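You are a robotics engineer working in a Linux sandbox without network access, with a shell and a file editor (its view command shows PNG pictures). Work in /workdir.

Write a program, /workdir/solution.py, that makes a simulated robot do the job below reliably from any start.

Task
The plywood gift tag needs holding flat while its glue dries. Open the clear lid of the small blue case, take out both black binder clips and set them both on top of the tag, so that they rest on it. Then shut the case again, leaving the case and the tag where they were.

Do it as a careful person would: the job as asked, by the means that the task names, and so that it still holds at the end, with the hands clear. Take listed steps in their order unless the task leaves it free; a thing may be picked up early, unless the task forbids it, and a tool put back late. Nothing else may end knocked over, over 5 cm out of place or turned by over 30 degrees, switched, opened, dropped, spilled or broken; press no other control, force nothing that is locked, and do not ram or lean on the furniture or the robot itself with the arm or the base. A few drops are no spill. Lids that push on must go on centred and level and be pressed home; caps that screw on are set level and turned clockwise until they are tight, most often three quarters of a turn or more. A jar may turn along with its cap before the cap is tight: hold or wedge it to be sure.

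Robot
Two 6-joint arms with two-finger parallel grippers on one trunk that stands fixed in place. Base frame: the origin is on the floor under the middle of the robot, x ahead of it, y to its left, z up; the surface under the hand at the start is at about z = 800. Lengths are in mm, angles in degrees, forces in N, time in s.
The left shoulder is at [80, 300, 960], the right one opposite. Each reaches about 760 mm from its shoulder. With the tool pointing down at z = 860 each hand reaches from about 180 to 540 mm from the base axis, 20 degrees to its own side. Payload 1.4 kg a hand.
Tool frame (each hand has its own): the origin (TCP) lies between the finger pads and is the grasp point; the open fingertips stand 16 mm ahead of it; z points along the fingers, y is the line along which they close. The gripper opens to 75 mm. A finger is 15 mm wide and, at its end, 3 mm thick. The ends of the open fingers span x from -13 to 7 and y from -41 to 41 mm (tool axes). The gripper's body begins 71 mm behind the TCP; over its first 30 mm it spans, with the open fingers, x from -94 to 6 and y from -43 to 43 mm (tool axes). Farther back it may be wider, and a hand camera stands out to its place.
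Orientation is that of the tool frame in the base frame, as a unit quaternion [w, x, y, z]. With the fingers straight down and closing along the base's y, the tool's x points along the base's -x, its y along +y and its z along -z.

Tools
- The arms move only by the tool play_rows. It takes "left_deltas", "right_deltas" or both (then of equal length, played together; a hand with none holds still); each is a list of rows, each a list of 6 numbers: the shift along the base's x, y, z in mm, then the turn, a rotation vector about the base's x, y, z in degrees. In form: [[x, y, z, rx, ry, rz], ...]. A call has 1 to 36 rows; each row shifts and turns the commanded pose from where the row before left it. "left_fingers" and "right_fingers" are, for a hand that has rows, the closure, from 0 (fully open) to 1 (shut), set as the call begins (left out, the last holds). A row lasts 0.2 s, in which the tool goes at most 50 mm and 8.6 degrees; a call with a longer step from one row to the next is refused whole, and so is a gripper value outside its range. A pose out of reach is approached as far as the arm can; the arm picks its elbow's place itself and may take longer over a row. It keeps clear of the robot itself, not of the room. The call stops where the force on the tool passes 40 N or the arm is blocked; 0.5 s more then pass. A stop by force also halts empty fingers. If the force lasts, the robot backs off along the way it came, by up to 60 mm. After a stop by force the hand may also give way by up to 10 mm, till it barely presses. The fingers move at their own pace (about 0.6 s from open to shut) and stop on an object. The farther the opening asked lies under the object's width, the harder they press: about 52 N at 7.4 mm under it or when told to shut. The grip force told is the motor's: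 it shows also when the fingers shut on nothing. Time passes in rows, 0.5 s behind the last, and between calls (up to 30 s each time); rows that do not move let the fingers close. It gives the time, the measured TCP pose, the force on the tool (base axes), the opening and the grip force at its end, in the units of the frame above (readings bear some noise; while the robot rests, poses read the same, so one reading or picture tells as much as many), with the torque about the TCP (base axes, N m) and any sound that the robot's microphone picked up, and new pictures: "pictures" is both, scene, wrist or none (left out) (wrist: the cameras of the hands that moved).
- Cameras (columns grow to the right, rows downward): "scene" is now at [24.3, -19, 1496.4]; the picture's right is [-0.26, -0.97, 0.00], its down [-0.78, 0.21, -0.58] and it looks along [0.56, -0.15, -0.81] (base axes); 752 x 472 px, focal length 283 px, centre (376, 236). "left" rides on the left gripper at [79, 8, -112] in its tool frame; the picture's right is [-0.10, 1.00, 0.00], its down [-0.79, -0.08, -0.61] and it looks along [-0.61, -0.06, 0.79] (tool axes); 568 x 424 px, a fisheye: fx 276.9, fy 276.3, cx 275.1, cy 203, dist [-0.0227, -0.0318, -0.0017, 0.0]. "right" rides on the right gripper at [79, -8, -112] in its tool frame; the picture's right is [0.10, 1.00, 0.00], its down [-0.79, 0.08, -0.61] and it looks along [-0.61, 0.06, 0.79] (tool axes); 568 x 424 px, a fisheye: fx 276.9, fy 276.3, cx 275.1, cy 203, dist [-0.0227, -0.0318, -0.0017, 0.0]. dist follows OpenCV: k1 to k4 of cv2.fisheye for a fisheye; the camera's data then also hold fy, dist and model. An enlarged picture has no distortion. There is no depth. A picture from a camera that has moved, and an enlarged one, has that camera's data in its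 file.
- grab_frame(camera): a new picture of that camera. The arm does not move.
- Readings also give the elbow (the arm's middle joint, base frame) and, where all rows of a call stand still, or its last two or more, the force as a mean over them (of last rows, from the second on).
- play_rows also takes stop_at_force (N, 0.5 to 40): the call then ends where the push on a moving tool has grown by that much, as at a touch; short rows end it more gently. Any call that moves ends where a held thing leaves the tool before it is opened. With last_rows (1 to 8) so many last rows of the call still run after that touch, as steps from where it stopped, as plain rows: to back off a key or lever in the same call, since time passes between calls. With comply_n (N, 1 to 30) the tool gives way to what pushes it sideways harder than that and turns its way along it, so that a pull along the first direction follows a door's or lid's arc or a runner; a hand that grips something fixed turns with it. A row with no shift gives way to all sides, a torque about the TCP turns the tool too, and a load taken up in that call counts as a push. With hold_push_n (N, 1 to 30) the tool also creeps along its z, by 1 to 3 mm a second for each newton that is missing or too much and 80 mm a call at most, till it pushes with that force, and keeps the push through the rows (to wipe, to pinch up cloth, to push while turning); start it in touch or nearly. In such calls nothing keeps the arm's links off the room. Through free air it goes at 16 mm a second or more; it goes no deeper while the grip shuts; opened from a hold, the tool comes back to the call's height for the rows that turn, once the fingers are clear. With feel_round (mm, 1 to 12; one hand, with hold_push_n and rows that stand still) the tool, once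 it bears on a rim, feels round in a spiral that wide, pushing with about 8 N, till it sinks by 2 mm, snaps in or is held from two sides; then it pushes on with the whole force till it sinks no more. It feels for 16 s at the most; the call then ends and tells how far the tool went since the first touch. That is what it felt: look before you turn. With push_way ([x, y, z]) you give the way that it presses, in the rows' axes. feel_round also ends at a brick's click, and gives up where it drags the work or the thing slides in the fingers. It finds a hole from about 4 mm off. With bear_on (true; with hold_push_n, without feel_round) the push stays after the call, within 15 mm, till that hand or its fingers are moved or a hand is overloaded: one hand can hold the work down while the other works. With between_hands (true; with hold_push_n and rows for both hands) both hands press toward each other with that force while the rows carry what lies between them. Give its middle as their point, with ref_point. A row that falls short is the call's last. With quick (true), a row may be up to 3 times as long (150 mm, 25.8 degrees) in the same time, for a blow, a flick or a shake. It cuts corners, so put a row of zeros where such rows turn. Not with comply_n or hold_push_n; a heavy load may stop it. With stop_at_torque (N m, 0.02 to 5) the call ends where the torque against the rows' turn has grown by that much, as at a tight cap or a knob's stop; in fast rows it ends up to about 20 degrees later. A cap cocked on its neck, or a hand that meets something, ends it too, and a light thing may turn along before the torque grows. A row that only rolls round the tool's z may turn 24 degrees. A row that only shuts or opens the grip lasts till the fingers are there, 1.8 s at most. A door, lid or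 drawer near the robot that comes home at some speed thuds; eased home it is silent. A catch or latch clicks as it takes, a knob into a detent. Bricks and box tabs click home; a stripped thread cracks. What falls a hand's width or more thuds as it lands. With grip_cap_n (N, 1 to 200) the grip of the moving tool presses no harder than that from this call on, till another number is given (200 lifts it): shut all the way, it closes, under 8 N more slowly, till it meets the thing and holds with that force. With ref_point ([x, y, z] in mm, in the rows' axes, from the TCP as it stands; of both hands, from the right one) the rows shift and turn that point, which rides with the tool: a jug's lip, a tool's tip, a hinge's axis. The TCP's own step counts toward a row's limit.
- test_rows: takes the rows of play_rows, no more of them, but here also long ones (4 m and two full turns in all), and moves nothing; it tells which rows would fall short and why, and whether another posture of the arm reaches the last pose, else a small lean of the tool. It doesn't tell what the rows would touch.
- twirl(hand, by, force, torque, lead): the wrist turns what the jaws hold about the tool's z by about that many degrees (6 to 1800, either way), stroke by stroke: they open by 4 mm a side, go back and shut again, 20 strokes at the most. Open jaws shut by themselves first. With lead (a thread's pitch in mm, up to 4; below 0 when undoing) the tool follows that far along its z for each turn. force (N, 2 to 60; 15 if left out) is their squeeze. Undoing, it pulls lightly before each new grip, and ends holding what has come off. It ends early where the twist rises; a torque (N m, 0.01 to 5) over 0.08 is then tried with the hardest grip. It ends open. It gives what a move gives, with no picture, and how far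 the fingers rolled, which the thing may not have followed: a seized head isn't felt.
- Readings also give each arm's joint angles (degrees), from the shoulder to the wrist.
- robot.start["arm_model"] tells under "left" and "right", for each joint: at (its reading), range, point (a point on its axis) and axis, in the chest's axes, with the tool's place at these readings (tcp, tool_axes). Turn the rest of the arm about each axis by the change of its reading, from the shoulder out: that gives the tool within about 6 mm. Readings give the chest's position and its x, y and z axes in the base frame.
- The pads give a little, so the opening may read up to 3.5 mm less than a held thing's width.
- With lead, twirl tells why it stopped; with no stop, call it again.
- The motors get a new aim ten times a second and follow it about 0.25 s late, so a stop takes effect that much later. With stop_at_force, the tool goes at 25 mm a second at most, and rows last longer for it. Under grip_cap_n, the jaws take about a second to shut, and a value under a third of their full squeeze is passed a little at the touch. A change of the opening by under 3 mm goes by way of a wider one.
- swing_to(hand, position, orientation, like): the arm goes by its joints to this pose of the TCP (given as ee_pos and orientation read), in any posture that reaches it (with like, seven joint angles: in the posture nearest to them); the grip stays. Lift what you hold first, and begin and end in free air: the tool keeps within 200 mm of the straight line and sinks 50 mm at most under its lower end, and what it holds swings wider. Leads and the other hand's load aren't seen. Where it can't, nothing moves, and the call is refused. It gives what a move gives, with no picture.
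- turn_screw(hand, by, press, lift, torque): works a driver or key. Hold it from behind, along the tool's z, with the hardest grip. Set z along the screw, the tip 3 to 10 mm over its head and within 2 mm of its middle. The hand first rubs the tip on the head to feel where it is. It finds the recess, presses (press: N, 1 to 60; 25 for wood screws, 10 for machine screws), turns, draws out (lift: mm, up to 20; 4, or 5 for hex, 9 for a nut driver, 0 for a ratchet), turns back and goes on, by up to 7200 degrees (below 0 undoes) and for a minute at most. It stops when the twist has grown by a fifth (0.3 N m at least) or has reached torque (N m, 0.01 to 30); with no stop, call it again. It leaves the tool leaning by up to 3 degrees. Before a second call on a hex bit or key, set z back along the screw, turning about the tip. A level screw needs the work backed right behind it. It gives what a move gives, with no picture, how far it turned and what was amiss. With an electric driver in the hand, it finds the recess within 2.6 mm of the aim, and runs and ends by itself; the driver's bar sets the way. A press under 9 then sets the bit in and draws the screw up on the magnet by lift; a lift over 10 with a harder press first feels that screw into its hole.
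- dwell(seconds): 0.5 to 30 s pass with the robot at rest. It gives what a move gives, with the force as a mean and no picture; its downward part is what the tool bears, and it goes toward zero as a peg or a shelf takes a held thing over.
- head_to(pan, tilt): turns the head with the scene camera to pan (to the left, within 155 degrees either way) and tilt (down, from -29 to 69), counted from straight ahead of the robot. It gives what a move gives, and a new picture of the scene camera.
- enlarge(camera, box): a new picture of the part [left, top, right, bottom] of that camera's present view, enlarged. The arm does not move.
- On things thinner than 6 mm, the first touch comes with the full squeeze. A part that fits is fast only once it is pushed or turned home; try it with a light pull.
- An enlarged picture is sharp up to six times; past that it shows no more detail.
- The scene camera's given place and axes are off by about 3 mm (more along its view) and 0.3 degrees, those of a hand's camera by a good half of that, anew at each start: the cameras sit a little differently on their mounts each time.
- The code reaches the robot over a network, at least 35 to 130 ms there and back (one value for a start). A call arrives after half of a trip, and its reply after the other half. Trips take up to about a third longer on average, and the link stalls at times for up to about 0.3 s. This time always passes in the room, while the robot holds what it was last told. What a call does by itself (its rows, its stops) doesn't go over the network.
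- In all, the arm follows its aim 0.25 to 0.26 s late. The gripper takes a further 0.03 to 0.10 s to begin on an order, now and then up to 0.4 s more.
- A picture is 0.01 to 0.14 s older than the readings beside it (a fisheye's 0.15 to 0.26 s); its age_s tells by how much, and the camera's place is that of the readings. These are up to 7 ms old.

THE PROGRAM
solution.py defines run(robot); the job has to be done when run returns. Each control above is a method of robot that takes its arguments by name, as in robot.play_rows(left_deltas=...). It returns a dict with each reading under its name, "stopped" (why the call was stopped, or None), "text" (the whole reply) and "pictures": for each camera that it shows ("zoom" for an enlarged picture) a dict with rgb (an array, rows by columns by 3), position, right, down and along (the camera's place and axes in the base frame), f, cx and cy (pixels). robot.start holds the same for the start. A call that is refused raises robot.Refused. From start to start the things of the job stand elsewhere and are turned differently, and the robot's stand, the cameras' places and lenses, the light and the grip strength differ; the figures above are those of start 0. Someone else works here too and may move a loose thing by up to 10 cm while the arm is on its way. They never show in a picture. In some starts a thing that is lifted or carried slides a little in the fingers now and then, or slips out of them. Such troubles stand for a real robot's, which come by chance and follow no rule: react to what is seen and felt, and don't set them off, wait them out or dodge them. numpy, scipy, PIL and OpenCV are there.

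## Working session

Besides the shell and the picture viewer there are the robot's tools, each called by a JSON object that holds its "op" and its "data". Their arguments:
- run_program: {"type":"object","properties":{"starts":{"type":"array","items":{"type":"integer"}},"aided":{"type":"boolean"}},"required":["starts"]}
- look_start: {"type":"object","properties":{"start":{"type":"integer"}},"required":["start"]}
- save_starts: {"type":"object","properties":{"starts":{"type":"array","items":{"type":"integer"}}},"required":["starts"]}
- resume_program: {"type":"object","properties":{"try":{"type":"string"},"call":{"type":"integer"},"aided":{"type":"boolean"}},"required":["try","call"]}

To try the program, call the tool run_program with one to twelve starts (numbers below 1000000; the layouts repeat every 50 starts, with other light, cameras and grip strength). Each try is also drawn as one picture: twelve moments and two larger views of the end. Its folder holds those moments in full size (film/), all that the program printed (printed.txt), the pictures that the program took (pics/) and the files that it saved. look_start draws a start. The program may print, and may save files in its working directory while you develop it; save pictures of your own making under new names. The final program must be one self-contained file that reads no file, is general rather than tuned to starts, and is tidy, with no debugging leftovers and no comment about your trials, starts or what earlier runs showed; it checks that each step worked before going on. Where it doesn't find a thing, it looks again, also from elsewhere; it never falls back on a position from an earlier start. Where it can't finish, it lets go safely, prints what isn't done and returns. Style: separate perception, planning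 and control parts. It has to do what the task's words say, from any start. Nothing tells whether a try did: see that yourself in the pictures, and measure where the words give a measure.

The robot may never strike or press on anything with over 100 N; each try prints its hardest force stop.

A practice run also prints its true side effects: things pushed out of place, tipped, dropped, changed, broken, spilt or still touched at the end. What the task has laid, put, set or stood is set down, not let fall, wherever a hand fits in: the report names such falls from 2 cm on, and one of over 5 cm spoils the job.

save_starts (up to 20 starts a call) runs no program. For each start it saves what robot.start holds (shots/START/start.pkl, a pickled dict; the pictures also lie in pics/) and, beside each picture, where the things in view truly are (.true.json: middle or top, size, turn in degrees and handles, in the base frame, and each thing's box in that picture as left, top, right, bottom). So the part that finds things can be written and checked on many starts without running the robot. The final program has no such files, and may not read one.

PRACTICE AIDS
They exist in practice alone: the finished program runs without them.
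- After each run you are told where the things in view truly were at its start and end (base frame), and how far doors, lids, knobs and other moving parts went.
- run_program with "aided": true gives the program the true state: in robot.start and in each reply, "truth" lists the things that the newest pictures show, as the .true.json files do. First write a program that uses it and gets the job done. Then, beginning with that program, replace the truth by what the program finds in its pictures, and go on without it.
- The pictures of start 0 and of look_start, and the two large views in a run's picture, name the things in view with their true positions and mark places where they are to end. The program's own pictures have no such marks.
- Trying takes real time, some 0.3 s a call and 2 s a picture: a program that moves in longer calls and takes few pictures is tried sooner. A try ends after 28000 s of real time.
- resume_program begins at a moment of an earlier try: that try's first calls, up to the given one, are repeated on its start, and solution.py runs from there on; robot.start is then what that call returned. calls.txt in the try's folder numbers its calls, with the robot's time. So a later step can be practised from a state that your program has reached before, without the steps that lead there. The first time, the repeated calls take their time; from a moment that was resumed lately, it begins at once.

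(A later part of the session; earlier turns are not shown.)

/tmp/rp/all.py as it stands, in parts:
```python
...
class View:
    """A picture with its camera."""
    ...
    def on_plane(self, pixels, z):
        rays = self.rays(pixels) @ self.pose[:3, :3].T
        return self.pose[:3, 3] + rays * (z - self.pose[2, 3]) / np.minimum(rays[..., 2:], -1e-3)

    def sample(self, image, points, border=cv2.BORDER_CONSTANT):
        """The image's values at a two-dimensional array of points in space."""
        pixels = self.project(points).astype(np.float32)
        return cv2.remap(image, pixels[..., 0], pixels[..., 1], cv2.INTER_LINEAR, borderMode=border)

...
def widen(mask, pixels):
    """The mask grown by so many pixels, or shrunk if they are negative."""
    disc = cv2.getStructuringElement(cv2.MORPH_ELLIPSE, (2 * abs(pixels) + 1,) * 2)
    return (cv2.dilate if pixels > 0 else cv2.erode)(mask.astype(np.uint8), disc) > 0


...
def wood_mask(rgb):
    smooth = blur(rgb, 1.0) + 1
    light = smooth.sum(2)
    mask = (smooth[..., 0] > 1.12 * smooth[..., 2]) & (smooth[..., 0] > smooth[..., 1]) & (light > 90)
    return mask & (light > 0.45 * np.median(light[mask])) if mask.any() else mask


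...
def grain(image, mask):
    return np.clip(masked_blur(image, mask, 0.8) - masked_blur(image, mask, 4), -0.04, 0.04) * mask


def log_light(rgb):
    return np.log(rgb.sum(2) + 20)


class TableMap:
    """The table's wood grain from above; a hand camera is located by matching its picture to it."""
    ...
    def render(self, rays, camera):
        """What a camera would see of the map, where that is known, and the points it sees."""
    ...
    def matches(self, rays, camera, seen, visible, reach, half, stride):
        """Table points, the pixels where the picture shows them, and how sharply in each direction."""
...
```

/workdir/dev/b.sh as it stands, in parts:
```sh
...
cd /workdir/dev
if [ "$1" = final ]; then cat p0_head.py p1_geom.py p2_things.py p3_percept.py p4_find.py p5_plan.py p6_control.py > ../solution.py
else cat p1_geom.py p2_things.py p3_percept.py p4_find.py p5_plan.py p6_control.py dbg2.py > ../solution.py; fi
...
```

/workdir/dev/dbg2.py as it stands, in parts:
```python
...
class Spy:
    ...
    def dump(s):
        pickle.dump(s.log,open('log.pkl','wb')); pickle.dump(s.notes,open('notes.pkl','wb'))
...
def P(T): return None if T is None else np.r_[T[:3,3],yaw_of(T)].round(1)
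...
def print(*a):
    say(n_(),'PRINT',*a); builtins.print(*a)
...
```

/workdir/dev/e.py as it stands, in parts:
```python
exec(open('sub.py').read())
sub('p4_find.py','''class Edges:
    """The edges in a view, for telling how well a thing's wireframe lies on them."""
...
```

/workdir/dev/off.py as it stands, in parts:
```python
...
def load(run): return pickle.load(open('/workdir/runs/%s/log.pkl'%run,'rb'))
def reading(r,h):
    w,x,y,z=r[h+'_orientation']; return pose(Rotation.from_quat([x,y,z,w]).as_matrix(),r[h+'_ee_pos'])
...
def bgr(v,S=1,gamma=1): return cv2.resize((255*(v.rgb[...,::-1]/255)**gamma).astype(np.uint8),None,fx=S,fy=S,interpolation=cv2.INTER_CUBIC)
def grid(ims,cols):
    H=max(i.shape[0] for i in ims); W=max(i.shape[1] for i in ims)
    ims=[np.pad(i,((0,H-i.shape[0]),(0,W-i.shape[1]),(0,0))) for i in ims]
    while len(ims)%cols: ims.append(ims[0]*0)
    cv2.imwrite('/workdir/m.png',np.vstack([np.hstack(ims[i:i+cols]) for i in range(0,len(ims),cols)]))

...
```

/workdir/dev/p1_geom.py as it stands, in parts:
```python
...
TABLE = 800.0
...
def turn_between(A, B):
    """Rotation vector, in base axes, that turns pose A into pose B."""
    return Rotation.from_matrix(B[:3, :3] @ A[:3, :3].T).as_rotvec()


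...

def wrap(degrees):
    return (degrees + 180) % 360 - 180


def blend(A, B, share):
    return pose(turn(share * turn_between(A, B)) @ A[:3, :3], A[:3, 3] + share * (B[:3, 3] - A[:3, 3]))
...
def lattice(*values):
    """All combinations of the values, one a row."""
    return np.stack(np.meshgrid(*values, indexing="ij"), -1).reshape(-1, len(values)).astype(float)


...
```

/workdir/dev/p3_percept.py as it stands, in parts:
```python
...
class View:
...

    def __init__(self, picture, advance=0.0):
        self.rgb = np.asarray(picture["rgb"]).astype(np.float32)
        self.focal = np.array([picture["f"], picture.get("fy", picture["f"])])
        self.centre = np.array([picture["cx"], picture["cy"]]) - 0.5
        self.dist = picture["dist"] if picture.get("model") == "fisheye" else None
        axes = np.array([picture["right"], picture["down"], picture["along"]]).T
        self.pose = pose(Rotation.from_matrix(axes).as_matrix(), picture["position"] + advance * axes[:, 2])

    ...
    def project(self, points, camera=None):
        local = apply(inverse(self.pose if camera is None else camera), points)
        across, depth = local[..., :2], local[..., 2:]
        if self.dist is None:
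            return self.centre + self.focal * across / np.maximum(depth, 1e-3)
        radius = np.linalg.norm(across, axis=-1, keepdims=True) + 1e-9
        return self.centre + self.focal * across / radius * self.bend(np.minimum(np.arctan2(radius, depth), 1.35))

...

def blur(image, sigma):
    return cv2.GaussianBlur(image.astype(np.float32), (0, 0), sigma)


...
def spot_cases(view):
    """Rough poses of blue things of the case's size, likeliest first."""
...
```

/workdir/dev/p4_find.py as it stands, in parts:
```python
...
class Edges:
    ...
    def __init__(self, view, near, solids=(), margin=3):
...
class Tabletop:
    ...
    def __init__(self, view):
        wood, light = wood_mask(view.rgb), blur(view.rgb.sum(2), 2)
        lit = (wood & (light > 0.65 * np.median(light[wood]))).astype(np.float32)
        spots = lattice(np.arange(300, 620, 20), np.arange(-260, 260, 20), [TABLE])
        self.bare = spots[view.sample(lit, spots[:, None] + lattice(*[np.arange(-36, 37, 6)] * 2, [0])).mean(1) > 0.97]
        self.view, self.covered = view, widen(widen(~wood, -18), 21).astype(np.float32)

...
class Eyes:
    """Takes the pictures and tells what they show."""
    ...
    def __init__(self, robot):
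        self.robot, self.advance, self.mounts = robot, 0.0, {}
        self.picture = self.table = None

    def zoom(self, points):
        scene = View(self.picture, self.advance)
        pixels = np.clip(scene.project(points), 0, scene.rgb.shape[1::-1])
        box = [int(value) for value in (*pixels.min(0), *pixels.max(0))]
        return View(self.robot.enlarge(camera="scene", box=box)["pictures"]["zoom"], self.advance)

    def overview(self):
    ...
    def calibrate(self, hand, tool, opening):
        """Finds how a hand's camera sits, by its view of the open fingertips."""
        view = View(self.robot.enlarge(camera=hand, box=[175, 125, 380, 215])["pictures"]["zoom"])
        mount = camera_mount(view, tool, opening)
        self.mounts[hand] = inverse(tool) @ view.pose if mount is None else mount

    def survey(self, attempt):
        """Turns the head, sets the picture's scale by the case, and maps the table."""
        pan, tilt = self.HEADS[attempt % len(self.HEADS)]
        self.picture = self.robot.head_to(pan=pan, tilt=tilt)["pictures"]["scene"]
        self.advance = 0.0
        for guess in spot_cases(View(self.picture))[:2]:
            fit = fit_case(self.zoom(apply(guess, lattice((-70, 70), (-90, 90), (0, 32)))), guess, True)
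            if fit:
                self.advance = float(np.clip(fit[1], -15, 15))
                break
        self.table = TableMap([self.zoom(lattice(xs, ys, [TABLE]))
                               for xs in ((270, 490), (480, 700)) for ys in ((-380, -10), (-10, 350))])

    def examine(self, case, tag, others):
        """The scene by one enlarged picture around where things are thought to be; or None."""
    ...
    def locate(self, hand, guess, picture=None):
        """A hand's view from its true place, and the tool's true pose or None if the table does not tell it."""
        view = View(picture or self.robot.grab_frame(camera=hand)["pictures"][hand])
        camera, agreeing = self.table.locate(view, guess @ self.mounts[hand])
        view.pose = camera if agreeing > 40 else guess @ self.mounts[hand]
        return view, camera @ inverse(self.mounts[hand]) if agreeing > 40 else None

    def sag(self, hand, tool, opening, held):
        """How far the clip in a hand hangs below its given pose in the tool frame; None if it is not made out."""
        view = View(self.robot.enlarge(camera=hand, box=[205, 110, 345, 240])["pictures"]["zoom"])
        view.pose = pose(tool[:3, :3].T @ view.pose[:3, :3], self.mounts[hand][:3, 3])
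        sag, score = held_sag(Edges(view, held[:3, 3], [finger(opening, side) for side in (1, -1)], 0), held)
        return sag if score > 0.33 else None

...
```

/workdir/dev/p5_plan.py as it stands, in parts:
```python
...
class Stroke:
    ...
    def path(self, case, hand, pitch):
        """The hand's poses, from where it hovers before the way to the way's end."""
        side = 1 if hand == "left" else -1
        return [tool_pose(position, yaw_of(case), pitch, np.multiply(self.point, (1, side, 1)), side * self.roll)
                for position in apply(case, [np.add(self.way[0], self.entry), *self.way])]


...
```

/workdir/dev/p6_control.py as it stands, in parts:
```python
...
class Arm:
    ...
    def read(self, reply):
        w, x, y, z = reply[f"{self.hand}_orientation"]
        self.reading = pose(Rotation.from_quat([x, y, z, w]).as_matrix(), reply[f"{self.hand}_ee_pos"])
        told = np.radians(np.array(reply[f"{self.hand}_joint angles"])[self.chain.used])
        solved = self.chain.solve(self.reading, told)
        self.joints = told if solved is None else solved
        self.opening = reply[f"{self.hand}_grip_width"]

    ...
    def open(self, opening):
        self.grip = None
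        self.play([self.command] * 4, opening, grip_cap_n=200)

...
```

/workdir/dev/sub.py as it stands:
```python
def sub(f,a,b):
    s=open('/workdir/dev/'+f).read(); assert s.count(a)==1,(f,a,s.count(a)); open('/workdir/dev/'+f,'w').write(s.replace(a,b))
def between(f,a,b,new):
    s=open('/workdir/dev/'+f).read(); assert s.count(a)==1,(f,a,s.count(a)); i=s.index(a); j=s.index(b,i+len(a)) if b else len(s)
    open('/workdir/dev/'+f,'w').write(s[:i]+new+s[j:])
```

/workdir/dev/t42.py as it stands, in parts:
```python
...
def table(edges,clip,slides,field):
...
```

View /workdir/runs/025_start8/pics/057_right.png

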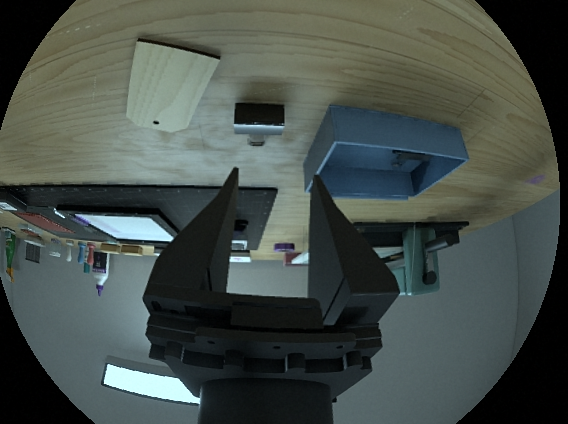

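```bash
cd /workdir; sed -n 1,16p runs/025_start8/say.txt | cut -c1-200; cat dev/off.py; cat dev/t32.py; grep -h "locate n" runs/02[3-5]*/say.txt | awk '{print $2}' | sed 's/n=//' | sort -n | head -30 | tr '\n' ' '
```

```text
     mount [  77.4    6.3 -111.6]
   #2 t3 follow left 9 to [360. 380. 900. 180.] miss [ 1.7  0.1 -0.5] rot [-0.2 -0.1  0.1] F [ 4.3  0.6 -0.1] w 75.0
     mount [  83.2   -8.5 -113.2]
   #4 t5 follow right 9 to [ 360. -380.  900. -180.] miss [ 0.6 -0.6 -0. ] rot [0.2 0.1 0.2] F [ 3.9  0.4 -0.2] w 75.0
#10 t6 survey 0 advance -1.5
     locate n=152 shift [-7.8  0.2 -2.3] [ 0.  -2.3 -1.8]
     locate n=2 shift [ 0.4 -6.2  1.7] [-2.2 -0.2 -0.1]
     find_clips [('[532.9 171.5 802.    5.5]', 0.62), ('[532.9 121.4 802.    4.7]', 0.62), ('[ 650.7 -345.2  800.    94.7]', 0.42), ('[307.5 287.6 800.    0. ]', 0.29)]
     find_clips [('[533.6 122.3 802.    4.9]', 0.71), ('[533.3 172.5 802.    5.1]', 0.64), ('[638.6  44.7 800.  -87.8]', 0.26), ('[536.1  92.6 800.   12.1]', 0.23)]
     fit_tag [482.5 -22.  800.  -22.4] 0.84
#12 t6 examine 0.8s case [532.1 147.6 800.    0.2] lid 0.0 tag [482.5 -22.  800.  -22.4] clips ['[533.6 122.3 802.    4.9]', '[533.3 172.5 802.    5.1]']
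#12 t6 stroke ('left', 60) 0 -> 105 
   #13 t16 follow left 21 to [ 462.1  147.4  883.9 -179.8] miss [0.9 1.3 2.3] rot [-0.  -0.2  0.3] F [-0.5  0.2  1.2] w 48.0
     locate n=194 shift [-0.3  1.2 -0.6] [0.3 0.  0.2]
     hand fit case [532.1 147.6 800.    0.2] -> [533.9 147.1 800.   -0.2] 0.61
   #15 t21 follow left 21 to [456.8 147.4 864.3  89.8] miss [ 1.2 -0.7  3.2] rot [-0.3 -0.5  0.1] F [0.3 0.7 1.8] w 48.0
# offline helpers
for f in ('p1_geom','p2_things','p3_percept','p4_find','p5_plan'): exec(open('/workdir/dev/'+f+'.py').read())
import pickle,sys,glob,json,time
np.set_printoptions(precision=1,suppress=True,linewidth=200)
def load(run): return pickle.load(open('/workdir/runs/%s/log.pkl'%run,'rb'))
def reading(r,h):
    w,x,y,z=r[h+'_orientation']; return pose(Rotation.from_quat([x,y,z,w]).as_matrix(),r[h+'_ee_pos'])
def draw(im,v,pts,col=(0,255,0),S=1,closed=False):
    p=((v.project(pts)+0.5)*S-0.5)*16; cv2.polylines(im,[p.astype(np.int32)],closed,col,1,cv2.LINE_AA,shift=4)
def bgr(v,S=1,gamma=1): return cv2.resize((255*(v.rgb[...,::-1]/255)**gamma).astype(np.uint8),None,fx=S,fy=S,interpolation=cv2.INTER_CUBIC)
def grid(ims,cols):
    H=max(i.shape[0] for i in ims); W=max(i.shape[1] for i in ims)
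    ims=[np.pad(i,((0,H-i.shape[0]),(0,W-i.shape[1]),(0,0))) for i in ims]
    while len(ims)%cols: ims.append(ims[0]*0)
    cv2.imwrite('/workdir/m.png',np.vstack([np.hstack(ims[i:i+cols]) for i in range(0,len(ims),cols)]))

def wire(im,v,fr,T,col=(0,255,0),S=1):
    P=apply(T,fr.points); vis=((v.pose[:3,3]-P)*(fr.normals@T[:3,:3].T)).sum(1)>0
    for p in v.project(P[vis]): cv2.circle(im,tuple((((p+.5)*S-.5)*16).astype(int)),10,col,-1,cv2.LINE_AA,4)
exec(open('off.py').read())
np.set_printoptions(precision=1,suppress=True,linewidth=220,floatmode='fixed',sign=' ')
run,h,a,b=sys.argv[1:5]
log=load(run); c=np.array(log[0][2][h+'_ee_pos'])
for i,(n,k,r) in enumerate(log):
    if n=='play_rows' and h+'_deltas' in k: c=c+np.array(k[h+'_deltas'])[:,:3].sum(0)
    if int(a)<=i<=int(b) and h+'_ee_pos' in r:
        print(i,n[:5],'t%.1f'%r['time'],np.array(r[h+'_ee_pos']),'c-p',c-r[h+'_ee_pos'],np.array(r[h+'_joint angles'])[[0,1,3,4,5,6]],np.array(r[h+'_force']), np.array(k[h+'_deltas'])[:,2].round(1) if h+'_deltas' in k and len(k[h+'_deltas'])<11 else '')
0 2 43 47 52 56 60 60 60 68 69 73 83 85 99 99 100 101 102 104 105 106 108 109 109 111 111 112 114 115 
```

```bash
cd /workdir; ls shots | tr '\n' ' '; cat > dev/t49.py <<'E'
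exec(open('/workdir/dev/off.py').read())
np.set_printoptions(precision=2,suppress=True,linewidth=200)
S={}
for d in glob.glob('/workdir/shots/*'): S[int(d.split('/')[-1])]=pickle.load(open(d+'/start.pkl','rb'))
rows={c:[] for c in ('scene','left','right')}
for s in sorted(S):
    for c in rows:
        v=View(S[s]['pictures'][c])
        if c=='scene': pts=lattice(np.arange(360,560,4),np.arange(-230,230,4),[TABLE])
        else: pts=lattice(np.arange(400,470,2),np.arange(-60,60,2)+(300 if c=='left' else -300),[TABLE])
        col=np.median(v.sample(v.rgb,pts[None])[0],0)
        rows[c].append((s,col[0]/col[2],col[0]/col[1],col[1]))
for c in rows:
    r=np.array(rows[c]); print(c,len(r))
    for k,n in ((1,'R/B'),(2,'R/G'),(3,'G')):
        o=np.argsort(r[:,k]); print('  ',n,[(int(r[i,0]),round(r[i,k],2)) for i in list(o[:6])+[o[len(o)//2]]+list(o[-4:])])
E
python3 dev/t49.py | sed 's/np.float64//g'
```

```text
0 1 10 11 12 13 14 15 16 17 18 19 2 20 21 22 23 24 25 26 27 28 29 3 30 31 32 33 34 4 5 6 7 8 9 scene 35
   R/B [(16, (1.48)), (31, (1.5)), (25, (1.51)), (11, (1.56)), (24, (1.56)), (7, (1.57)), (21, (1.65)), (27, (1.75)), (5, (1.77)), (17, (1.78)), (18, (1.86))]
   R/G [(16, (1.14)), (25, (1.17)), (6, (1.19)), (31, (1.19)), (4, (1.19)), (11, (1.19)), (13, (1.23)), (5, (1.27)), (27, (1.27)), (1, (1.28)), (18, (1.3))]
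   G [(14, (87.01)), (21, (92.1)), (28, (94.05)), (13, (95.72)), (9, (96.25)), (4, (99.35)), (20, (105.11)), (10, (124.27)), (27, (129.02)), (16, (129.31)), (2, (160.1))]
left 35
   R/B [(29, (1.53)), (3, (1.62)), (1, (1.64)), (11, (1.64)), (13, (1.64)), (31, (1.64)), (24, (1.71)), (27, (1.88)), (26, (1.89)), (8, (1.9)), (18, (1.99))]
   R/G [(29, (1.18)), (3, (1.19)), (11, (1.2)), (13, (1.21)), (6, (1.21)), (16, (1.21)), (24, (1.25)), (20, (1.31)), (8, (1.31)), (28, (1.32)), (18, (1.35))]
   G [(11, (82.17)), (15, (83.75)), (18, (84.25)), (26, (84.31)), (19, (85.03)), (14, (86.84)), (22, (92.36)), (25, (114.6)), (27, (115.25)), (5, (117.09)), (6, (117.96))]
right 35
   R/B [(8, (1.14)), (12, (1.42)), (28, (1.49)), (7, (1.5)), (0, (1.51)), (25, (1.53)), (6, (1.64)), (17, (1.75)), (29, (1.8)), (14, (1.81)), (18, (1.99))]
   R/G [(8, (0.96)), (12, (1.14)), (25, (1.17)), (28, (1.17)), (0, (1.18)), (21, (1.18)), (19, (1.22)), (5, (1.26)), (14, (1.27)), (29, (1.29)), (18, (1.34))]
   G [(17, (94.56)), (15, (97.81)), (24, (101.45)), (12, (101.8)), (13, (102.01)), (32, (102.99)), (21, (109.39)), (4, (130.03)), (27, (130.31)), (22, (133.21)), (1, (157.12))]
```

{"op": "save_starts", "data": {"starts": [50,51,52,53,54,55,56,57,58,59,60,61,62,63,64,65,66,67,68,69]}}

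```text
shots/50: start.pkl, pics/000_scene.true.json, pics/000_right.true.json, pics/000_left.true.json
shots/51: start.pkl, pics/000_scene.true.json, pics/000_right.true.json, pics/000_left.true.json
shots/52: start.pkl, pics/000_scene.true.json, pics/000_right.true.json, pics/000_left.true.json
shots/53: start.pkl, pics/000_scene.true.json, pics/000_right.true.json, pics/000_left.true.json
shots/54: start.pkl, pics/000_scene.true.json, pics/000_right.true.json, pics/000_left.true.json
shots/55: start.pkl, pics/000_scene.true.json, pics/000_right.true.json, pics/000_left.true.json
shots/56: start.pkl, pics/000_scene.true.json, pics/000_right.true.json, pics/000_left.true.json
shots/57: start.pkl, pics/000_scene.true.json, pics/000_right.true.json, pics/000_left.true.json
shots/58: start.pkl, pics/000_scene.true.json, pics/000_right.true.json, pics/000_left.true.json
shots/59: start.pkl, pics/000_scene.true.json, pics/000_right.true.json, pics/000_left.true.json
shots/60: start.pkl, pics/000_scene.true.json, pics/000_right.true.json, pics/000_left.true.json
shots/61: start.pkl, pics/000_scene.true.json, pics/000_right.true.json, pics/000_left.true.json
shots/62: start.pkl, pics/000_scene.true.json, pics/000_right.true.json, pics/000_left.true.json
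shots/63: start.pkl, pics/000_scene.true.json, pics/000_right.true.json, pics/000_left.true.json
shots/64: start.pkl, pics/000_scene.true.json, pics/000_right.true.json, pics/000_left.true.json
shots/65: start.pkl, pics/000_scene.true.json, pics/000_right.true.json, pics/000_left.true.json
shots/66: start.pkl, pics/000_scene.true.json, pics/000_right.true.json, pics/000_left.true.json
shots/67: start.pkl, pics/000_scene.true.json, pics/000_right.true.json, pics/000_left.true.json
shots/68: start.pkl, pics/000_scene.true.json, pics/000_right.true.json, pics/000_left.true.json
shots/69: start.pkl, pics/000_scene.true.json, pics/000_right.true.json, pics/000_left.true.json
```

{"op": "save_starts", "data": {"starts": [70,71,72,73,74,75,76,77,78,79,80,81,82,83,84,100,101,102,103,104]}}

```text
shots/70: start.pkl, pics/000_scene.true.json, pics/000_right.true.json, pics/000_left.true.json
shots/71: start.pkl, pics/000_scene.true.json, pics/000_right.true.json, pics/000_left.true.json
shots/72: start.pkl, pics/000_scene.true.json, pics/000_right.true.json, pics/000_left.true.json
shots/73: start.pkl, pics/000_scene.true.json, pics/000_right.true.json, pics/000_left.true.json
shots/74: start.pkl, pics/000_scene.true.json, pics/000_right.true.json, pics/000_left.true.json
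shots/75: start.pkl, pics/000_scene.true.json, pics/000_right.true.json, pics/000_left.true.json
shots/76: start.pkl, pics/000_scene.true.json, pics/000_right.true.json, pics/000_left.true.json
shots/77: start.pkl, pics/000_scene.true.json, pics/000_right.true.json, pics/000_left.true.json
shots/78: start.pkl, pics/000_scene.true.json, pics/000_right.true.json, pics/000_left.true.json
shots/79: start.pkl, pics/000_scene.true.json, pics/000_right.true.json, pics/000_left.true.json
shots/80: start.pkl, pics/000_scene.true.json, pics/000_right.true.json, pics/000_left.true.json
shots/81: start.pkl, pics/000_scene.true.json, pics/000_right.true.json, pics/000_left.true.json
shots/82: start.pkl, pics/000_scene.true.json, pics/000_right.true.json, pics/000_left.true.json
shots/83: start.pkl, pics/000_scene.true.json, pics/000_right.true.json, pics/000_left.true.json
shots/84: start.pkl, pics/000_scene.true.json, pics/000_right.true.json, pics/000_left.true.json
shots/100: start.pkl, pics/000_scene.true.json, pics/000_right.true.json, pics/000_left.true.json
shots/101: start.pkl, pics/000_scene.true.json, pics/000_right.true.json, pics/000_left.true.json
shots/102: start.pkl, pics/000_scene.true.json, pics/000_right.true.json, pics/000_left.true.json
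shots/103: start.pkl, pics/000_scene.true.json, pics/000_right.true.json, pics/000_left.true.json
shots/104: start.pkl, pics/000_scene.true.json, pics/000_right.true.json, pics/000_left.true.json
```

{"op": "save_starts", "data": {"starts": [105,106,107,108,109,110,111,112,113,114,115,116,117,118,119,120,121,122,123,124]}}

```text
shots/105: start.pkl, pics/000_scene.true.json, pics/000_right.true.json, pics/000_left.true.json
shots/106: start.pkl, pics/000_scene.true.json, pics/000_right.true.json, pics/000_left.true.json
shots/107: start.pkl, pics/000_scene.true.json, pics/000_right.true.json, pics/000_left.true.json
shots/108: start.pkl, pics/000_scene.true.json, pics/000_right.true.json, pics/000_left.true.json
shots/109: start.pkl, pics/000_scene.true.json, pics/000_right.true.json, pics/000_left.true.json
shots/110: start.pkl, pics/000_scene.true.json, pics/000_right.true.json, pics/000_left.true.json
shots/111: start.pkl, pics/000_scene.true.json, pics/000_right.true.json, pics/000_left.true.json
shots/112: start.pkl, pics/000_scene.true.json, pics/000_right.true.json, pics/000_left.true.json
shots/113: start.pkl, pics/000_scene.true.json, pics/000_right.true.json, pics/000_left.true.json
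shots/114: start.pkl, pics/000_scene.true.json, pics/000_right.true.json, pics/000_left.true.json
shots/115: start.pkl, pics/000_scene.true.json, pics/000_right.true.json, pics/000_left.true.json
shots/116: start.pkl, pics/000_scene.true.json, pics/000_right.true.json, pics/000_left.true.json
shots/117: start.pkl, pics/000_scene.true.json, pics/000_right.true.json, pics/000_left.true.json
shots/118: start.pkl, pics/000_scene.true.json, pics/000_right.true.json, pics/000_left.true.json
shots/119: start.pkl, pics/000_scene.true.json, pics/000_right.true.json, pics/000_left.true.json
shots/120: start.pkl, pics/000_scene.true.json, pics/000_right.true.json, pics/000_left.true.json
shots/121: start.pkl, pics/000_scene.true.json, pics/000_right.true.json, pics/000_left.true.json
shots/122: start.pkl, pics/000_scene.true.json, pics/000_right.true.json, pics/000_left.true.json
shots/123: start.pkl, pics/000_scene.true.json, pics/000_right.true.json, pics/000_left.true.json
shots/124: start.pkl, pics/000_scene.true.json, pics/000_right.true.json, pics/000_left.true.json
```

```bash
cd /workdir; python3 dev/t49.py | sed 's/np.float64//g'; cat > dev/t50.py <<'E'
exec(open('/workdir/dev/off.py').read())
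np.set_printoptions(precision=2,suppress=True,linewidth=200)
for run in sys.argv[1:]:
    log=load(run); print(run)
    out={}
    for i,(n,k,r) in enumerate(log):
        for c,p in r.get('pictures',{}).items():
            cam=k.get('camera',c) if c=='zoom' else c
            v=View(p)
            if c=='zoom' and cam!='scene': continue
            H,W=v.rgb.shape[:2]
            px=lattice(np.arange(0,W,4),np.arange(0,H,4)); P=v.on_plane(px,TABLE)
            ok=(P[:,0]>300)&(P[:,0]<540)&(np.abs(P[:,1])<400)
            if cam!='scene': ok&=(px[:,1]<170)&(np.hypot(px[:,0]-275,px[:,1]-203)<260)
            col=np.median(v.rgb[px[ok,1].astype(int),px[ok,0].astype(int)],0)
            out.setdefault(cam,[]).append('%.2f/%.2f/%d'%(col[0]/col[2],col[0]/col[1],col[1]))
    for c in out: print('  ',c,' '.join(out[c][:14]))
E
python3 dev/t50.py 025_start8 025_start28 025_start2
```

```text
scene 95
   R/B [(79, (1.36)), (16, (1.48)), (123, (1.5)), (31, (1.5)), (25, (1.51)), (112, (1.51)), (76, (1.67)), (83, (1.86)), (82, (1.87)), (65, (1.9)), (110, (1.96))]
   R/G [(79, (1.08)), (16, (1.14)), (123, (1.16)), (25, (1.17)), (54, (1.18)), (112, (1.18)), (102, (1.23)), (62, (1.31)), (65, (1.31)), (82, (1.32)), (110, (1.35))]
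   G [(103, (85.92)), (14, (87.01)), (111, (88.18)), (104, (91.63)), (73, (92.0)), (21, (92.1)), (80, (106.37)), (27, (129.02)), (16, (129.31)), (79, (142.19)), (2, (160.1))]
left 95
   R/B [(56, (1.49)), (29, (1.53)), (81, (1.53)), (112, (1.55)), (54, (1.57)), (79, (1.57)), (21, (1.71)), (75, (1.96)), (18, (1.99)), (66, (2.03)), (62, (2.11))]
   R/G [(56, (1.15)), (81, (1.16)), (54, (1.16)), (29, (1.18)), (112, (1.18)), (107, (1.18)), (78, (1.25)), (122, (1.32)), (28, (1.32)), (18, (1.35)), (62, (1.43))]
   G [(75, (64.3)), (111, (79.97)), (123, (80.69)), (60, (82.16)), (11, (82.17)), (55, (83.06)), (109, (95.23)), (27, (115.25)), (5, (117.09)), (6, (117.96)), (118, (135.06))]
right 95
   R/B [(8, (1.14)), (12, (1.42)), (116, (1.46)), (28, (1.49)), (7, (1.5)), (0, (1.51)), (122, (1.65)), (14, (1.81)), (118, (1.83)), (110, (1.86)), (18, (1.99))]
   R/G [(8, (0.96)), (12, (1.14)), (116, (1.14)), (104, (1.16)), (102, (1.17)), (25, (1.17)), (55, (1.22)), (29, (1.29)), (57, (1.3)), (110, (1.31)), (18, (1.34))]
   G [(72, (74.4)), (112, (90.01)), (101, (92.5)), (17, (94.56)), (110, (97.27)), (61, (97.39)), (21, (109.39)), (69, (130.43)), (22, (133.21)), (76, (135.25)), (1, (157.12))]
025_start8
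numpy/_core/fromnumeric.py:3860: RuntimeWarning: Mean of empty slice.
  return _methods._mean(a, axis=axis, dtype=dtype,
numpy/_core/_methods.py:136: RuntimeWarning: invalid value encountered in divide
  ret = um.true_divide(
Traceback (most recent call last):
  File "/workdir/dev/t50.py", line 16, in <module>
    out.setdefault(cam,[]).append('%.2f/%.2f/%d'%(col[0]/col[2],col[0]/col[1],col[1]))
                                  ~~~~~~~~~~~~~~^~~~~~~~~~~~~~~~~~~~~~~~~~~~~~~~~~~~~
ValueError: cannot convert float NaN to integer
```

```bash
cd /workdir; sed -i "s/'%.2f\/%.2f\/%d'/'%.2f\/%.2f\/%.0f'/" dev/t50.py; python3 dev/t50.py 025_start8 025_start28 025_start2 2>/dev/null; python3 - <<'E'
exec(open('/workdir/dev/off.py').read())
ims=[]
for s,c in ((8,'right'),(8,'left'),(62,'left'),(75,'left'),(79,'scene'),(2,'scene')):
    v=View(pickle.load(open('/workdir/shots/%d/start.pkl'%s,'rb'))['pictures'][c]); ims.append(cv2.resize(bgr(v),(440,300),interpolation=cv2.INTER_AREA))
grid(ims,3)
E
```

```text
025_start8
   scene 1.76/1.26/88 1.69/1.24/93 1.37/1.21/67 1.87/1.29/87 1.76/1.24/78 1.70/1.24/100 1.78/1.27/81 1.78/1.27/83 1.76/1.26/92 1.73/1.26/92 1.78/1.27/83 1.73/1.27/90 1.76/1.27/82 1.73/1.27/90
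   right 1.23/0.97/71 1.21/0.97/108
   left 1.86/1.27/73 1.95/1.32/98 1.96/1.32/68 1.85/1.32/84 1.98/1.32/93 1.92/1.31/97 1.95/1.32/98 1.91/1.30/79 1.95/1.30/90 1.95/1.32/87 nan/nan/nan 1.97/1.33/86 1.67/1.28/90
025_start28
   scene 1.62/1.22/88 1.61/1.21/94 1.13/1.08/66 1.63/1.22/89 1.62/1.21/80 1.53/1.20/96 1.49/1.19/79 1.64/1.22/86 1.57/1.21/89 1.57/1.20/89 1.64/1.22/86 1.56/1.22/87 1.62/1.22/85 1.56/1.20/88
   right 1.65/1.23/93 1.58/1.21/106 1.60/1.21/97 1.61/1.20/94 1.55/1.18/98
   left 1.89/1.34/93 1.85/1.35/89 1.75/1.29/83 1.79/1.33/85 1.88/1.35/95 1.77/1.33/81 1.91/1.35/92 1.83/1.34/90 1.82/1.30/102 1.82/1.34/96 1.58/1.26/89
025_start2
   scene 1.69/1.22/129 1.69/1.23/141 1.26/1.16/102 1.85/1.28/137 1.66/1.22/122 1.69/1.24/160 1.76/1.27/130 1.76/1.27/130 1.75/1.26/150 1.75/1.26/150 1.76/1.26/131 1.75/1.26/148 1.73/1.25/130 1.74/1.27/147
   right 1.67/1.27/51 1.72/1.24/93 1.77/1.25/92
   left 1.71/1.24/62 1.81/1.26/92 1.78/1.25/77 1.75/1.24/85 1.79/1.24/98 1.74/1.25/79 1.75/1.24/103 1.78/1.24/99 nan/nan/nan 1.80/1.27/94 1.49/1.23/96
```

View /workdir/m.png

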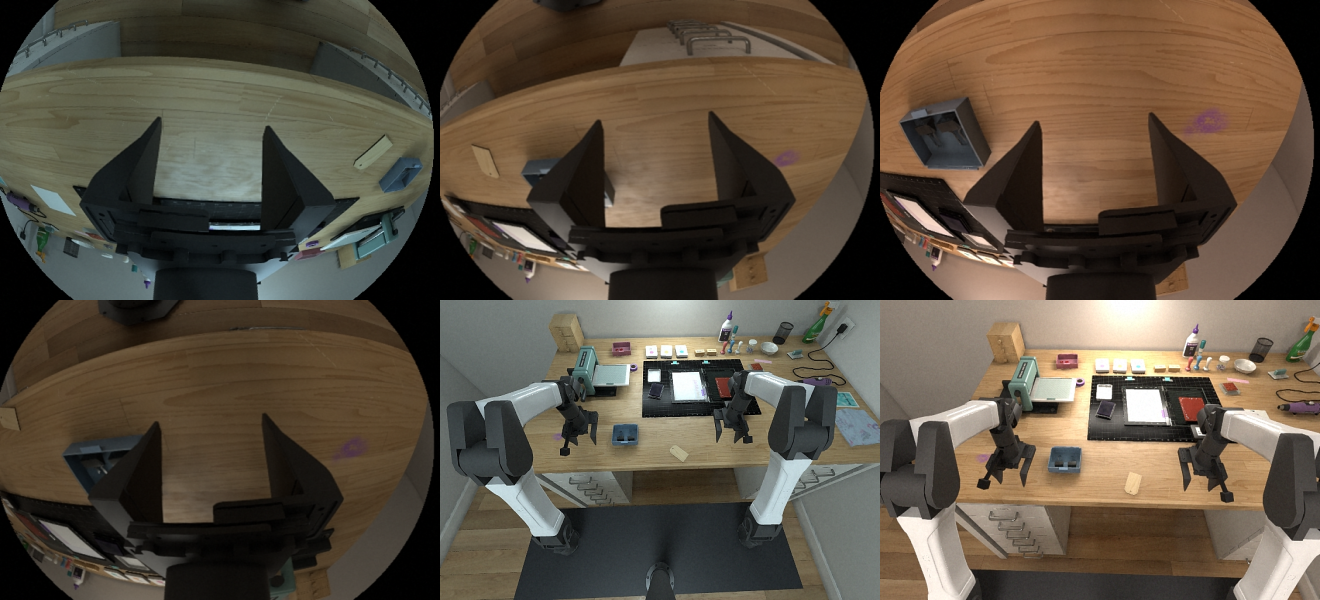

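```bash
cd /workdir/dev; python3 - <<'E'
exec(open('sub.py').read())
sub('p3_percept.py','''    def __init__(self, picture, advance=0.0):
        self.rgb = np.asarray(picture["rgb"]).astype(np.float32)
''','''    def __init__(self, picture, gains=1.0, advance=0.0):
        self.rgb = (np.asarray(picture["rgb"]) * gains).astype(np.float32)
''')
sub('p3_percept.py','''def blur(image, sigma):
''','''def white_balance(view):
    """Gains that bring the table's wood to one colour, whatever the camera's cast and brightness."""
    pixels = lattice(*[np.arange(0, size, 3) for size in view.rgb.shape[1::-1]]).astype(int)
    x, y, _ = view.on_plane(pixels, TABLE).T
    colours = view.rgb[pixels[:, 1], pixels[:, 0]][(np.abs(x - 460) < 80) & (np.abs(y) < 380)]
    light = colours.sum(1)
    return np.array([129, 105, 78]) / np.median(colours[light > 0.7 * np.percentile(light, 75)], 0)


def blur(image, sigma):
''')
sub('p4_find.py','''        self.picture = self.table = None

    def zoom(self, points):
        scene = View(self.picture, self.advance)
        pixels = np.clip(scene.project(points), 0, scene.rgb.shape[1::-1])
        box = [int(value) for value in (*pixels.min(0), *pixels.max(0))]
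        return View(self.robot.enlarge(camera="scene", box=box)["pictures"]["zoom"], self.advance)
''','''        self.gains = {camera: white_balance(View(picture)) for camera, picture in robot.start["pictures"].items()}
        self.picture = self.table = None

    def view(self, camera, picture):
        return View(picture, self.gains[camera], self.advance if camera == "scene" else 0.0)

    def enlarge(self, camera, box):
        return self.view(camera, self.robot.enlarge(camera=camera, box=box)["pictures"]["zoom"])

    def zoom(self, points):
        scene = self.view("scene", self.picture)
        pixels = np.clip(scene.project(points), 0, scene.rgb.shape[1::-1])
        return self.enlarge("scene", [int(value) for value in (*pixels.min(0), *pixels.max(0))])
''')
sub('p4_find.py','''View(self.robot.enlarge(camera=hand, box=[175, 125, 380, 215])["pictures"]["zoom"])''','''self.enlarge(hand, [175, 125, 380, 215])''')
sub('p4_find.py','''View(self.robot.enlarge(camera=hand, box=[205, 110, 345, 240])["pictures"]["zoom"])''','''self.enlarge(hand, [205, 110, 345, 240])''')
sub('p4_find.py','''spot_cases(View(self.picture))''','''spot_cases(self.view("scene", self.picture))''')
sub('p4_find.py','''View(picture or self.robot.grab_frame(camera=hand)["pictures"][hand])''','''self.view(hand, picture or self.robot.grab_frame(camera=hand)["pictures"][hand])''')
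sub('p1_geom.py','''def wrap(degrees):
    return (degrees + 180) % 360 - 180


''','')
E
cat > t51.py <<'E'
exec(open('/workdir/dev/off.py').read())
np.set_printoptions(precision=2,suppress=True,linewidth=200)
S={}
for d in glob.glob('/workdir/shots/*'): S[int(d.split('/')[-1])]=pickle.load(open(d+'/start.pkl','rb'))
rows={c:[] for c in ('scene','left','right')}
for s in sorted(S):
    for c in rows:
        p=S[s]['pictures'][c]; g=white_balance(View(p)); v=View(p,g)
        if c=='scene': pts=lattice(np.arange(360,560,4),np.arange(-230,230,4),[TABLE])
        else: pts=lattice(np.arange(400,470,2),np.arange(-60,60,2)+(300 if c=='left' else -300),[TABLE])
        col=np.median(v.sample(v.rgb,pts[None])[0],0)
        rows[c].append((s,col[0]/col[2],col[0]/col[1],col[1]))
for c in rows:
    r=np.array(rows[c]); print(c,len(r))
    for k,n in ((1,'R/B'),(2,'R/G'),(3,'G')):
        o=np.argsort(r[:,k]); print('  ',n,[(int(r[i,0]),float(round(r[i,k],2))) for i in list(o[:3])+[o[len(o)//2]]+list(o[-3:])])
E
python3 t51.py; cat t48.py; cat replay.py | head -40; nproc
```

```text
scene 95
   R/B [(26, 1.59), (106, 1.61), (30, 1.61), (79, 1.64), (57, 1.67), (60, 1.67), (9, 1.68)]
   R/G [(106, 1.22), (119, 1.22), (55, 1.22), (72, 1.23), (31, 1.24), (57, 1.24), (103, 1.25)]
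   G [(50, 102.13), (84, 102.32), (34, 102.35), (107, 105.12), (26, 107.65), (25, 107.72), (52, 108.08)]
left 95
   R/B [(121, 1.62), (114, 1.63), (64, 1.63), (28, 1.68), (116, 1.73), (12, 1.74), (70, 1.75)]
   R/G [(29, 1.22), (14, 1.22), (64, 1.22), (8, 1.24), (116, 1.25), (4, 1.26), (63, 1.26)]
   G [(63, 95.11), (4, 96.63), (23, 96.86), (62, 99.67), (79, 103.81), (26, 104.15), (29, 105.15)]
right 95
   R/B [(7, 1.54), (122, 1.55), (57, 1.56), (17, 1.61), (101, 1.65), (106, 1.66), (1, 1.66)]
   R/G [(7, 1.2), (57, 1.2), (122, 1.21), (34, 1.22), (123, 1.23), (106, 1.23), (79, 1.24)]
   G [(119, 102.48), (2, 102.93), (10, 103.44), (16, 107.02), (15, 110.43), (57, 111.32), (7, 113.6)]
# replay scene clip detection on recorded pictures against truth
exec(open('off.py').read())
import os
from multiprocessing import Pool
def one(d):
    run=os.path.basename(d); log=load(run); notes=pickle.load(open(d+'/notes.pkl','rb')); out=[]
    for kind,i,k in notes:
        if kind=='examine' and k['scene'] and log[i][0]=='enlarge':
            sc=k['scene']; v=View(log[i][2]['pictures']['zoom'],k['advance']); tr=log[i][2]['truth']
            c=[t for t in tr if t['name']=='clip case']; cl=[t for t in tr if t['name']=='binder clip']
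            if not c or len(cl)<2: continue
            off=sc['case'][:2,3]-c[0]['centre'][:2]; P=np.array([t['centre'][:2] for t in cl])+off
            f=find_clips(v,np.array([300,-330]),np.array([680,260]),sc['case'],sc['tag'])
            true=[max([s for T,s in f if np.linalg.norm(T[:2,3]-p)<6]+[0]) for p in P]
            false=max([s for T,s in f if np.linalg.norm(T[:2,3]-P,axis=1).min()>=6]+[0])
            out.append((min(true),false,run,i))
    return out
if __name__=='__main__':
    with Pool(2) as p: R=sum(p.map(one,sorted(sum([glob.glob('../runs/%s_*'%a) for a in sys.argv[1:]],[]))),[])
    print(len(R)); print('weakest',[('%.2f'%r[0],)+r[2:] for r in sorted(R)[:8]]); print('false',[('%.2f'%r[1],)+r[2:] for r in sorted(R,key=lambda r:-r[1])[:6]])
# replays a logged run through the current code, as far as the log goes (motion replies are those of the log)
import sys,pickle,os
run_=sys.argv[1]
src=''.join(open('/workdir/dev/%s.py'%f).read() for f in 'p1_geom p2_things p3_percept p4_find p5_plan p6_control dbg2'.split())
log=pickle.load(open('/workdir/runs/%s/log.pkl'%run_,'rb'))
os.makedirs('/tmp/rp',exist_ok=True); os.chdir('/tmp/rp'); open('say.txt','w')
open('all.py','w').write(src); exec(compile(src,'all.py','exec'))
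class R:
    start=log[0][2]; i=0
    class Refused(Exception): pass
    def __getattr__(s,n):
        def f(**k):
            R.i+=1
            if R.i>=len(log) or log[R.i][0]!=n: raise SystemExit('log ends/differs at %d %s %s'%(R.i,n,str(k)[:100]))
            return log[R.i][2]
        return f
try: run(R())
except SystemExit as e: builtins.print(e)
builtins.print(open('say.txt').read())
2
```

```bash
cd /workdir/dev; sed -i "s/v=View(log\[i\]\[2\]\['pictures'\]\['zoom'\],k\['advance'\])/v=View(log[i][2]['pictures']['zoom'],white_balance(View(log[0][2]['pictures']['scene'])),k['advance'])/" t48.py; cat > t52.py <<'E'
# replay of hand-camera location from the bare readings, and of the scene's examination
exec(open('off.py').read())
import os
from multiprocessing import Pool
cv2.setNumThreads(1)
class R:
    def __init__(s,log): s.log=log; s.start=log[0][2]; s.i=0
    def __getattr__(s,n):
        def f(**k):
            s.i+=1
            while s.log[s.i][0]!=n: s.i+=1
            return s.log[s.i][2]
        return f
def one(d):
    run=os.path.basename(d); log=load(run); notes=pickle.load(open(d+'/notes.pkl','rb')); r=R(log); e=Eyes(r); out=[]; ex=[]
    for h in ('left','right'): e.calibrate(h,reading(r.start,h),r.start[h+'_grip_width'])
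    e.survey(0)
    last={h:reading(r.start,h) for h in ('left','right')}
    old={i:k for kind,i,k in notes if kind=='locate'}
    for i,(n,k,rep) in enumerate(log):
        for h in last:
            if h+'_ee_pos' in rep: last[h]=reading(rep,h)
        for h in ([k['camera']] if n=='grab_frame' else last if i==0 else []):
            v=e.view(h,rep['pictures'][h]); cam,a=e.table.locate(v,last[h]@e.mounts[h])
            o=old.get(i) if i else None
            out.append((a,run,i,h,o['n'] if o else -1,np.linalg.norm(cam[:3,3]-o['camera'][:3,3]) if o else 0,np.degrees(np.linalg.norm(turn_between(cam,last[h]@e.mounts[h])))))
    for kind,i,k in notes:
        if kind=='examine' and k['scene']:
            sc=k['scene']; r.i=i-1; s=e.examine(sc['case'],sc['tag'],sc['clips'])
            ex.append((run,i,None) if s is None else (run,i,np.linalg.norm(s.case[:3,3]-sc['case'][:3,3]),np.linalg.norm(s.tag[:3,3]-sc['tag'][:3,3]),abs(s.lid-sc['lid']),len(s.clips)-len(sc['clips'])))
    return out,ex
if __name__=='__main__':
    with Pool(2) as p: A=p.map(one,sorted(sum([glob.glob('../runs/%s*'%a) for a in sys.argv[1:]],[])))
    L=sum([a for a,_ in A],[]); X=sum([b for _,b in A],[])
    print(len(L),len(X)); f=lambda r:'n=%.0f %s #%d %s old n=%.0f diff %.1f turn %.1f'%r
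    print('weakest'); [print('  ',f(r)) for r in sorted(L)[:12]]
    print('most changed'); [print('  ',f(r)) for r in sorted(L,key=lambda r:-r[5])[:6]]
    print('most turned'); [print('  ',f(r)) for r in sorted(L,key=lambda r:-r[6])[:4]]
    print('examine odd',[x for x in X if x[2] is None or x[2]>1 or x[3]>1 or x[4]>3 or x[5]])
E
time python3 t52.py 024 025
```

```text
222 113
weakest
   n=11 024_start19 #121 left old n=60 diff 21.3 turn 6.8
   n=17 024_start19 #16 left old n=137 diff 26.7 turn 1.9
   n=21 025_start29 #16 left old n=140 diff 7.1 turn 5.2
   n=30 024_start19 #119 left old n=203 diff 8.2 turn 7.6
   n=32 024_start19 #129 left old n=208 diff 10.9 turn 7.4
   n=34 024_start19 #14 left old n=222 diff 6.3 turn 7.1
   n=38 024_start19 #94 left old n=226 diff 19.6 turn 7.5
   n=41 025_start2 #66 left old n=207 diff 16.8 turn 6.0
   n=41 025_start2 #89 left old n=217 diff 9.0 turn 5.6
   n=41 024_start19 #58 left old n=242 diff 22.0 turn 7.6
   n=43 024_start24 #83 left old n=43 diff 0.2 turn 2.9
   n=44 025_start2 #14 left old n=208 diff 9.7 turn 5.6
most changed
   n=17 024_start19 #16 left old n=137 diff 26.7 turn 1.9
   n=41 024_start19 #58 left old n=242 diff 22.0 turn 7.6
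   n=11 024_start19 #121 left old n=60 diff 21.3 turn 6.8
   n=38 024_start19 #94 left old n=226 diff 19.6 turn 7.5
   n=41 025_start2 #66 left old n=207 diff 16.8 turn 6.0
   n=193 025_start8 #45 right old n=0 diff 15.4 turn 4.8
most turned
   n=30 024_start19 #119 left old n=203 diff 8.2 turn 7.6
   n=41 024_start19 #58 left old n=242 diff 22.0 turn 7.6
   n=38 024_start19 #94 left old n=226 diff 19.6 turn 7.5
   n=32 024_start19 #129 left old n=208 diff 10.9 turn 7.4
examine odd [('024_start19', 35, np.float64(0.008613462564829661), np.float64(0.09999999999999432), np.float64(0.25), 1), ('024_start19', 37, np.float64(0.013469695784556595), np.float64(0.0), np.float64(0.25), 1)]
real	1m53.465s
user	3m31.951s
sys	0m2.681s
```

```bash
cd /workdir/dev; cat > t53.py <<'E'
# collects locate cases into one file: map, picture, bare guess, good camera
exec(open('t52.py').read().split('def one')[0])
def one(d):
    run=os.path.basename(d); log=load(run); notes=pickle.load(open(d+'/notes.pkl','rb')); r=R(log); e=Eyes(r); out=[]
    for h in ('left','right'): e.calibrate(h,reading(r.start,h),r.start[h+'_grip_width'])
    e.survey(0)
    last={h:reading(r.start,h) for h in ('left','right')}
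    old={i:k for kind,i,k in notes if kind=='locate'}; first=[k for kind,i,k in notes if kind=='locate'][:2]
    for i,(n,k,rep) in enumerate(log):
        for h in last:
            if h+'_ee_pos' in rep: last[h]=reading(rep,h)
        for h in ([k['camera']] if n=='grab_frame' else last if i==0 else []):
            o=old.get(i) if i else first[h=='right']
            if o['n']>40: out.append((run,i,h,rep['pictures'][h],e.gains[h],last[h]@e.mounts[h],o['camera'],o['n']))
    pickle.dump((e.table.image,e.table.known,out),open('/tmp/loc/%s.pkl'%run,'wb'))
os.makedirs('/tmp/loc',exist_ok=True)
with Pool(2) as p: p.map(one,sorted(sum([glob.glob('../runs/%s*'%a) for a in sys.argv[1:]],[])))
E
python3 t53.py 023 024 025; cat > t54.py <<'E'
exec(open('off.py').read())
ims=[]
for run,idx in (('024_start24',83),('024_start19',121),('024_start19',58),('025_start29',16)):
    T=TableMap.__new__(TableMap); T.image,T.known,C=pickle.load(open('/tmp/loc/%s.pkl'%run,'rb'))
    _,i,h,p,g,guess,cam,n=[c for c in C if c[1]==idx][0]
    v=View(p,g); print(run,i,n,'shift',cam[:3,3]-guess[:3,3],np.degrees(turn_between(guess,cam)),cam[:3,3])
    rays=v.rays(np.stack(np.meshgrid(np.arange(568),np.arange(424)),-1)); vis=widen(wood_mask(v.rgb),-2); seen=grain(log_light(v.rgb),vis)
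    img,known,_=T.render(rays,cam); ex=grain(img,known)
    im=bgr(v); f=T.matches(rays,cam,seen,vis,3,16,14)
    for P,px in zip(f[0],f[1]): cv2.circle(im,tuple(px.astype(int)),2,(0,255,0) if np.linalg.norm(v.project(P,cam)-px)<1 else (0,0,255),-1)
    t=lambda a: cv2.cvtColor(np.clip(128+a*3000,0,255).astype(np.uint8),cv2.COLOR_GRAY2BGR)
    ims+=[im[:260],t(seen)[:260],t(ex)[:260]]
grid(ims,3)
E
python3 t54.py
```

```text
024_start24 83 43.459619565593414 shift [-0.9 -7.4  1.3] [-1.8 -2.2  0.5] [488.7  52.8 946.3]
024_start19 121 60.322292468070344 shift [ 0.6  7.8 -8.4] [ 5.3  4.3 -1.8] [492.8 104.8 972.7]
024_start19 58 242.46756571739246 shift [ 5.6 15.  -3.8] [ 6.1  2.9 -2.6] [363.  -10.4 922.1]
025_start29 16 140.29479642876282 shift [-21.6  -6.8   3.1] [-4.6 -4.7  0.3] [312.5 226.  927.1]
```

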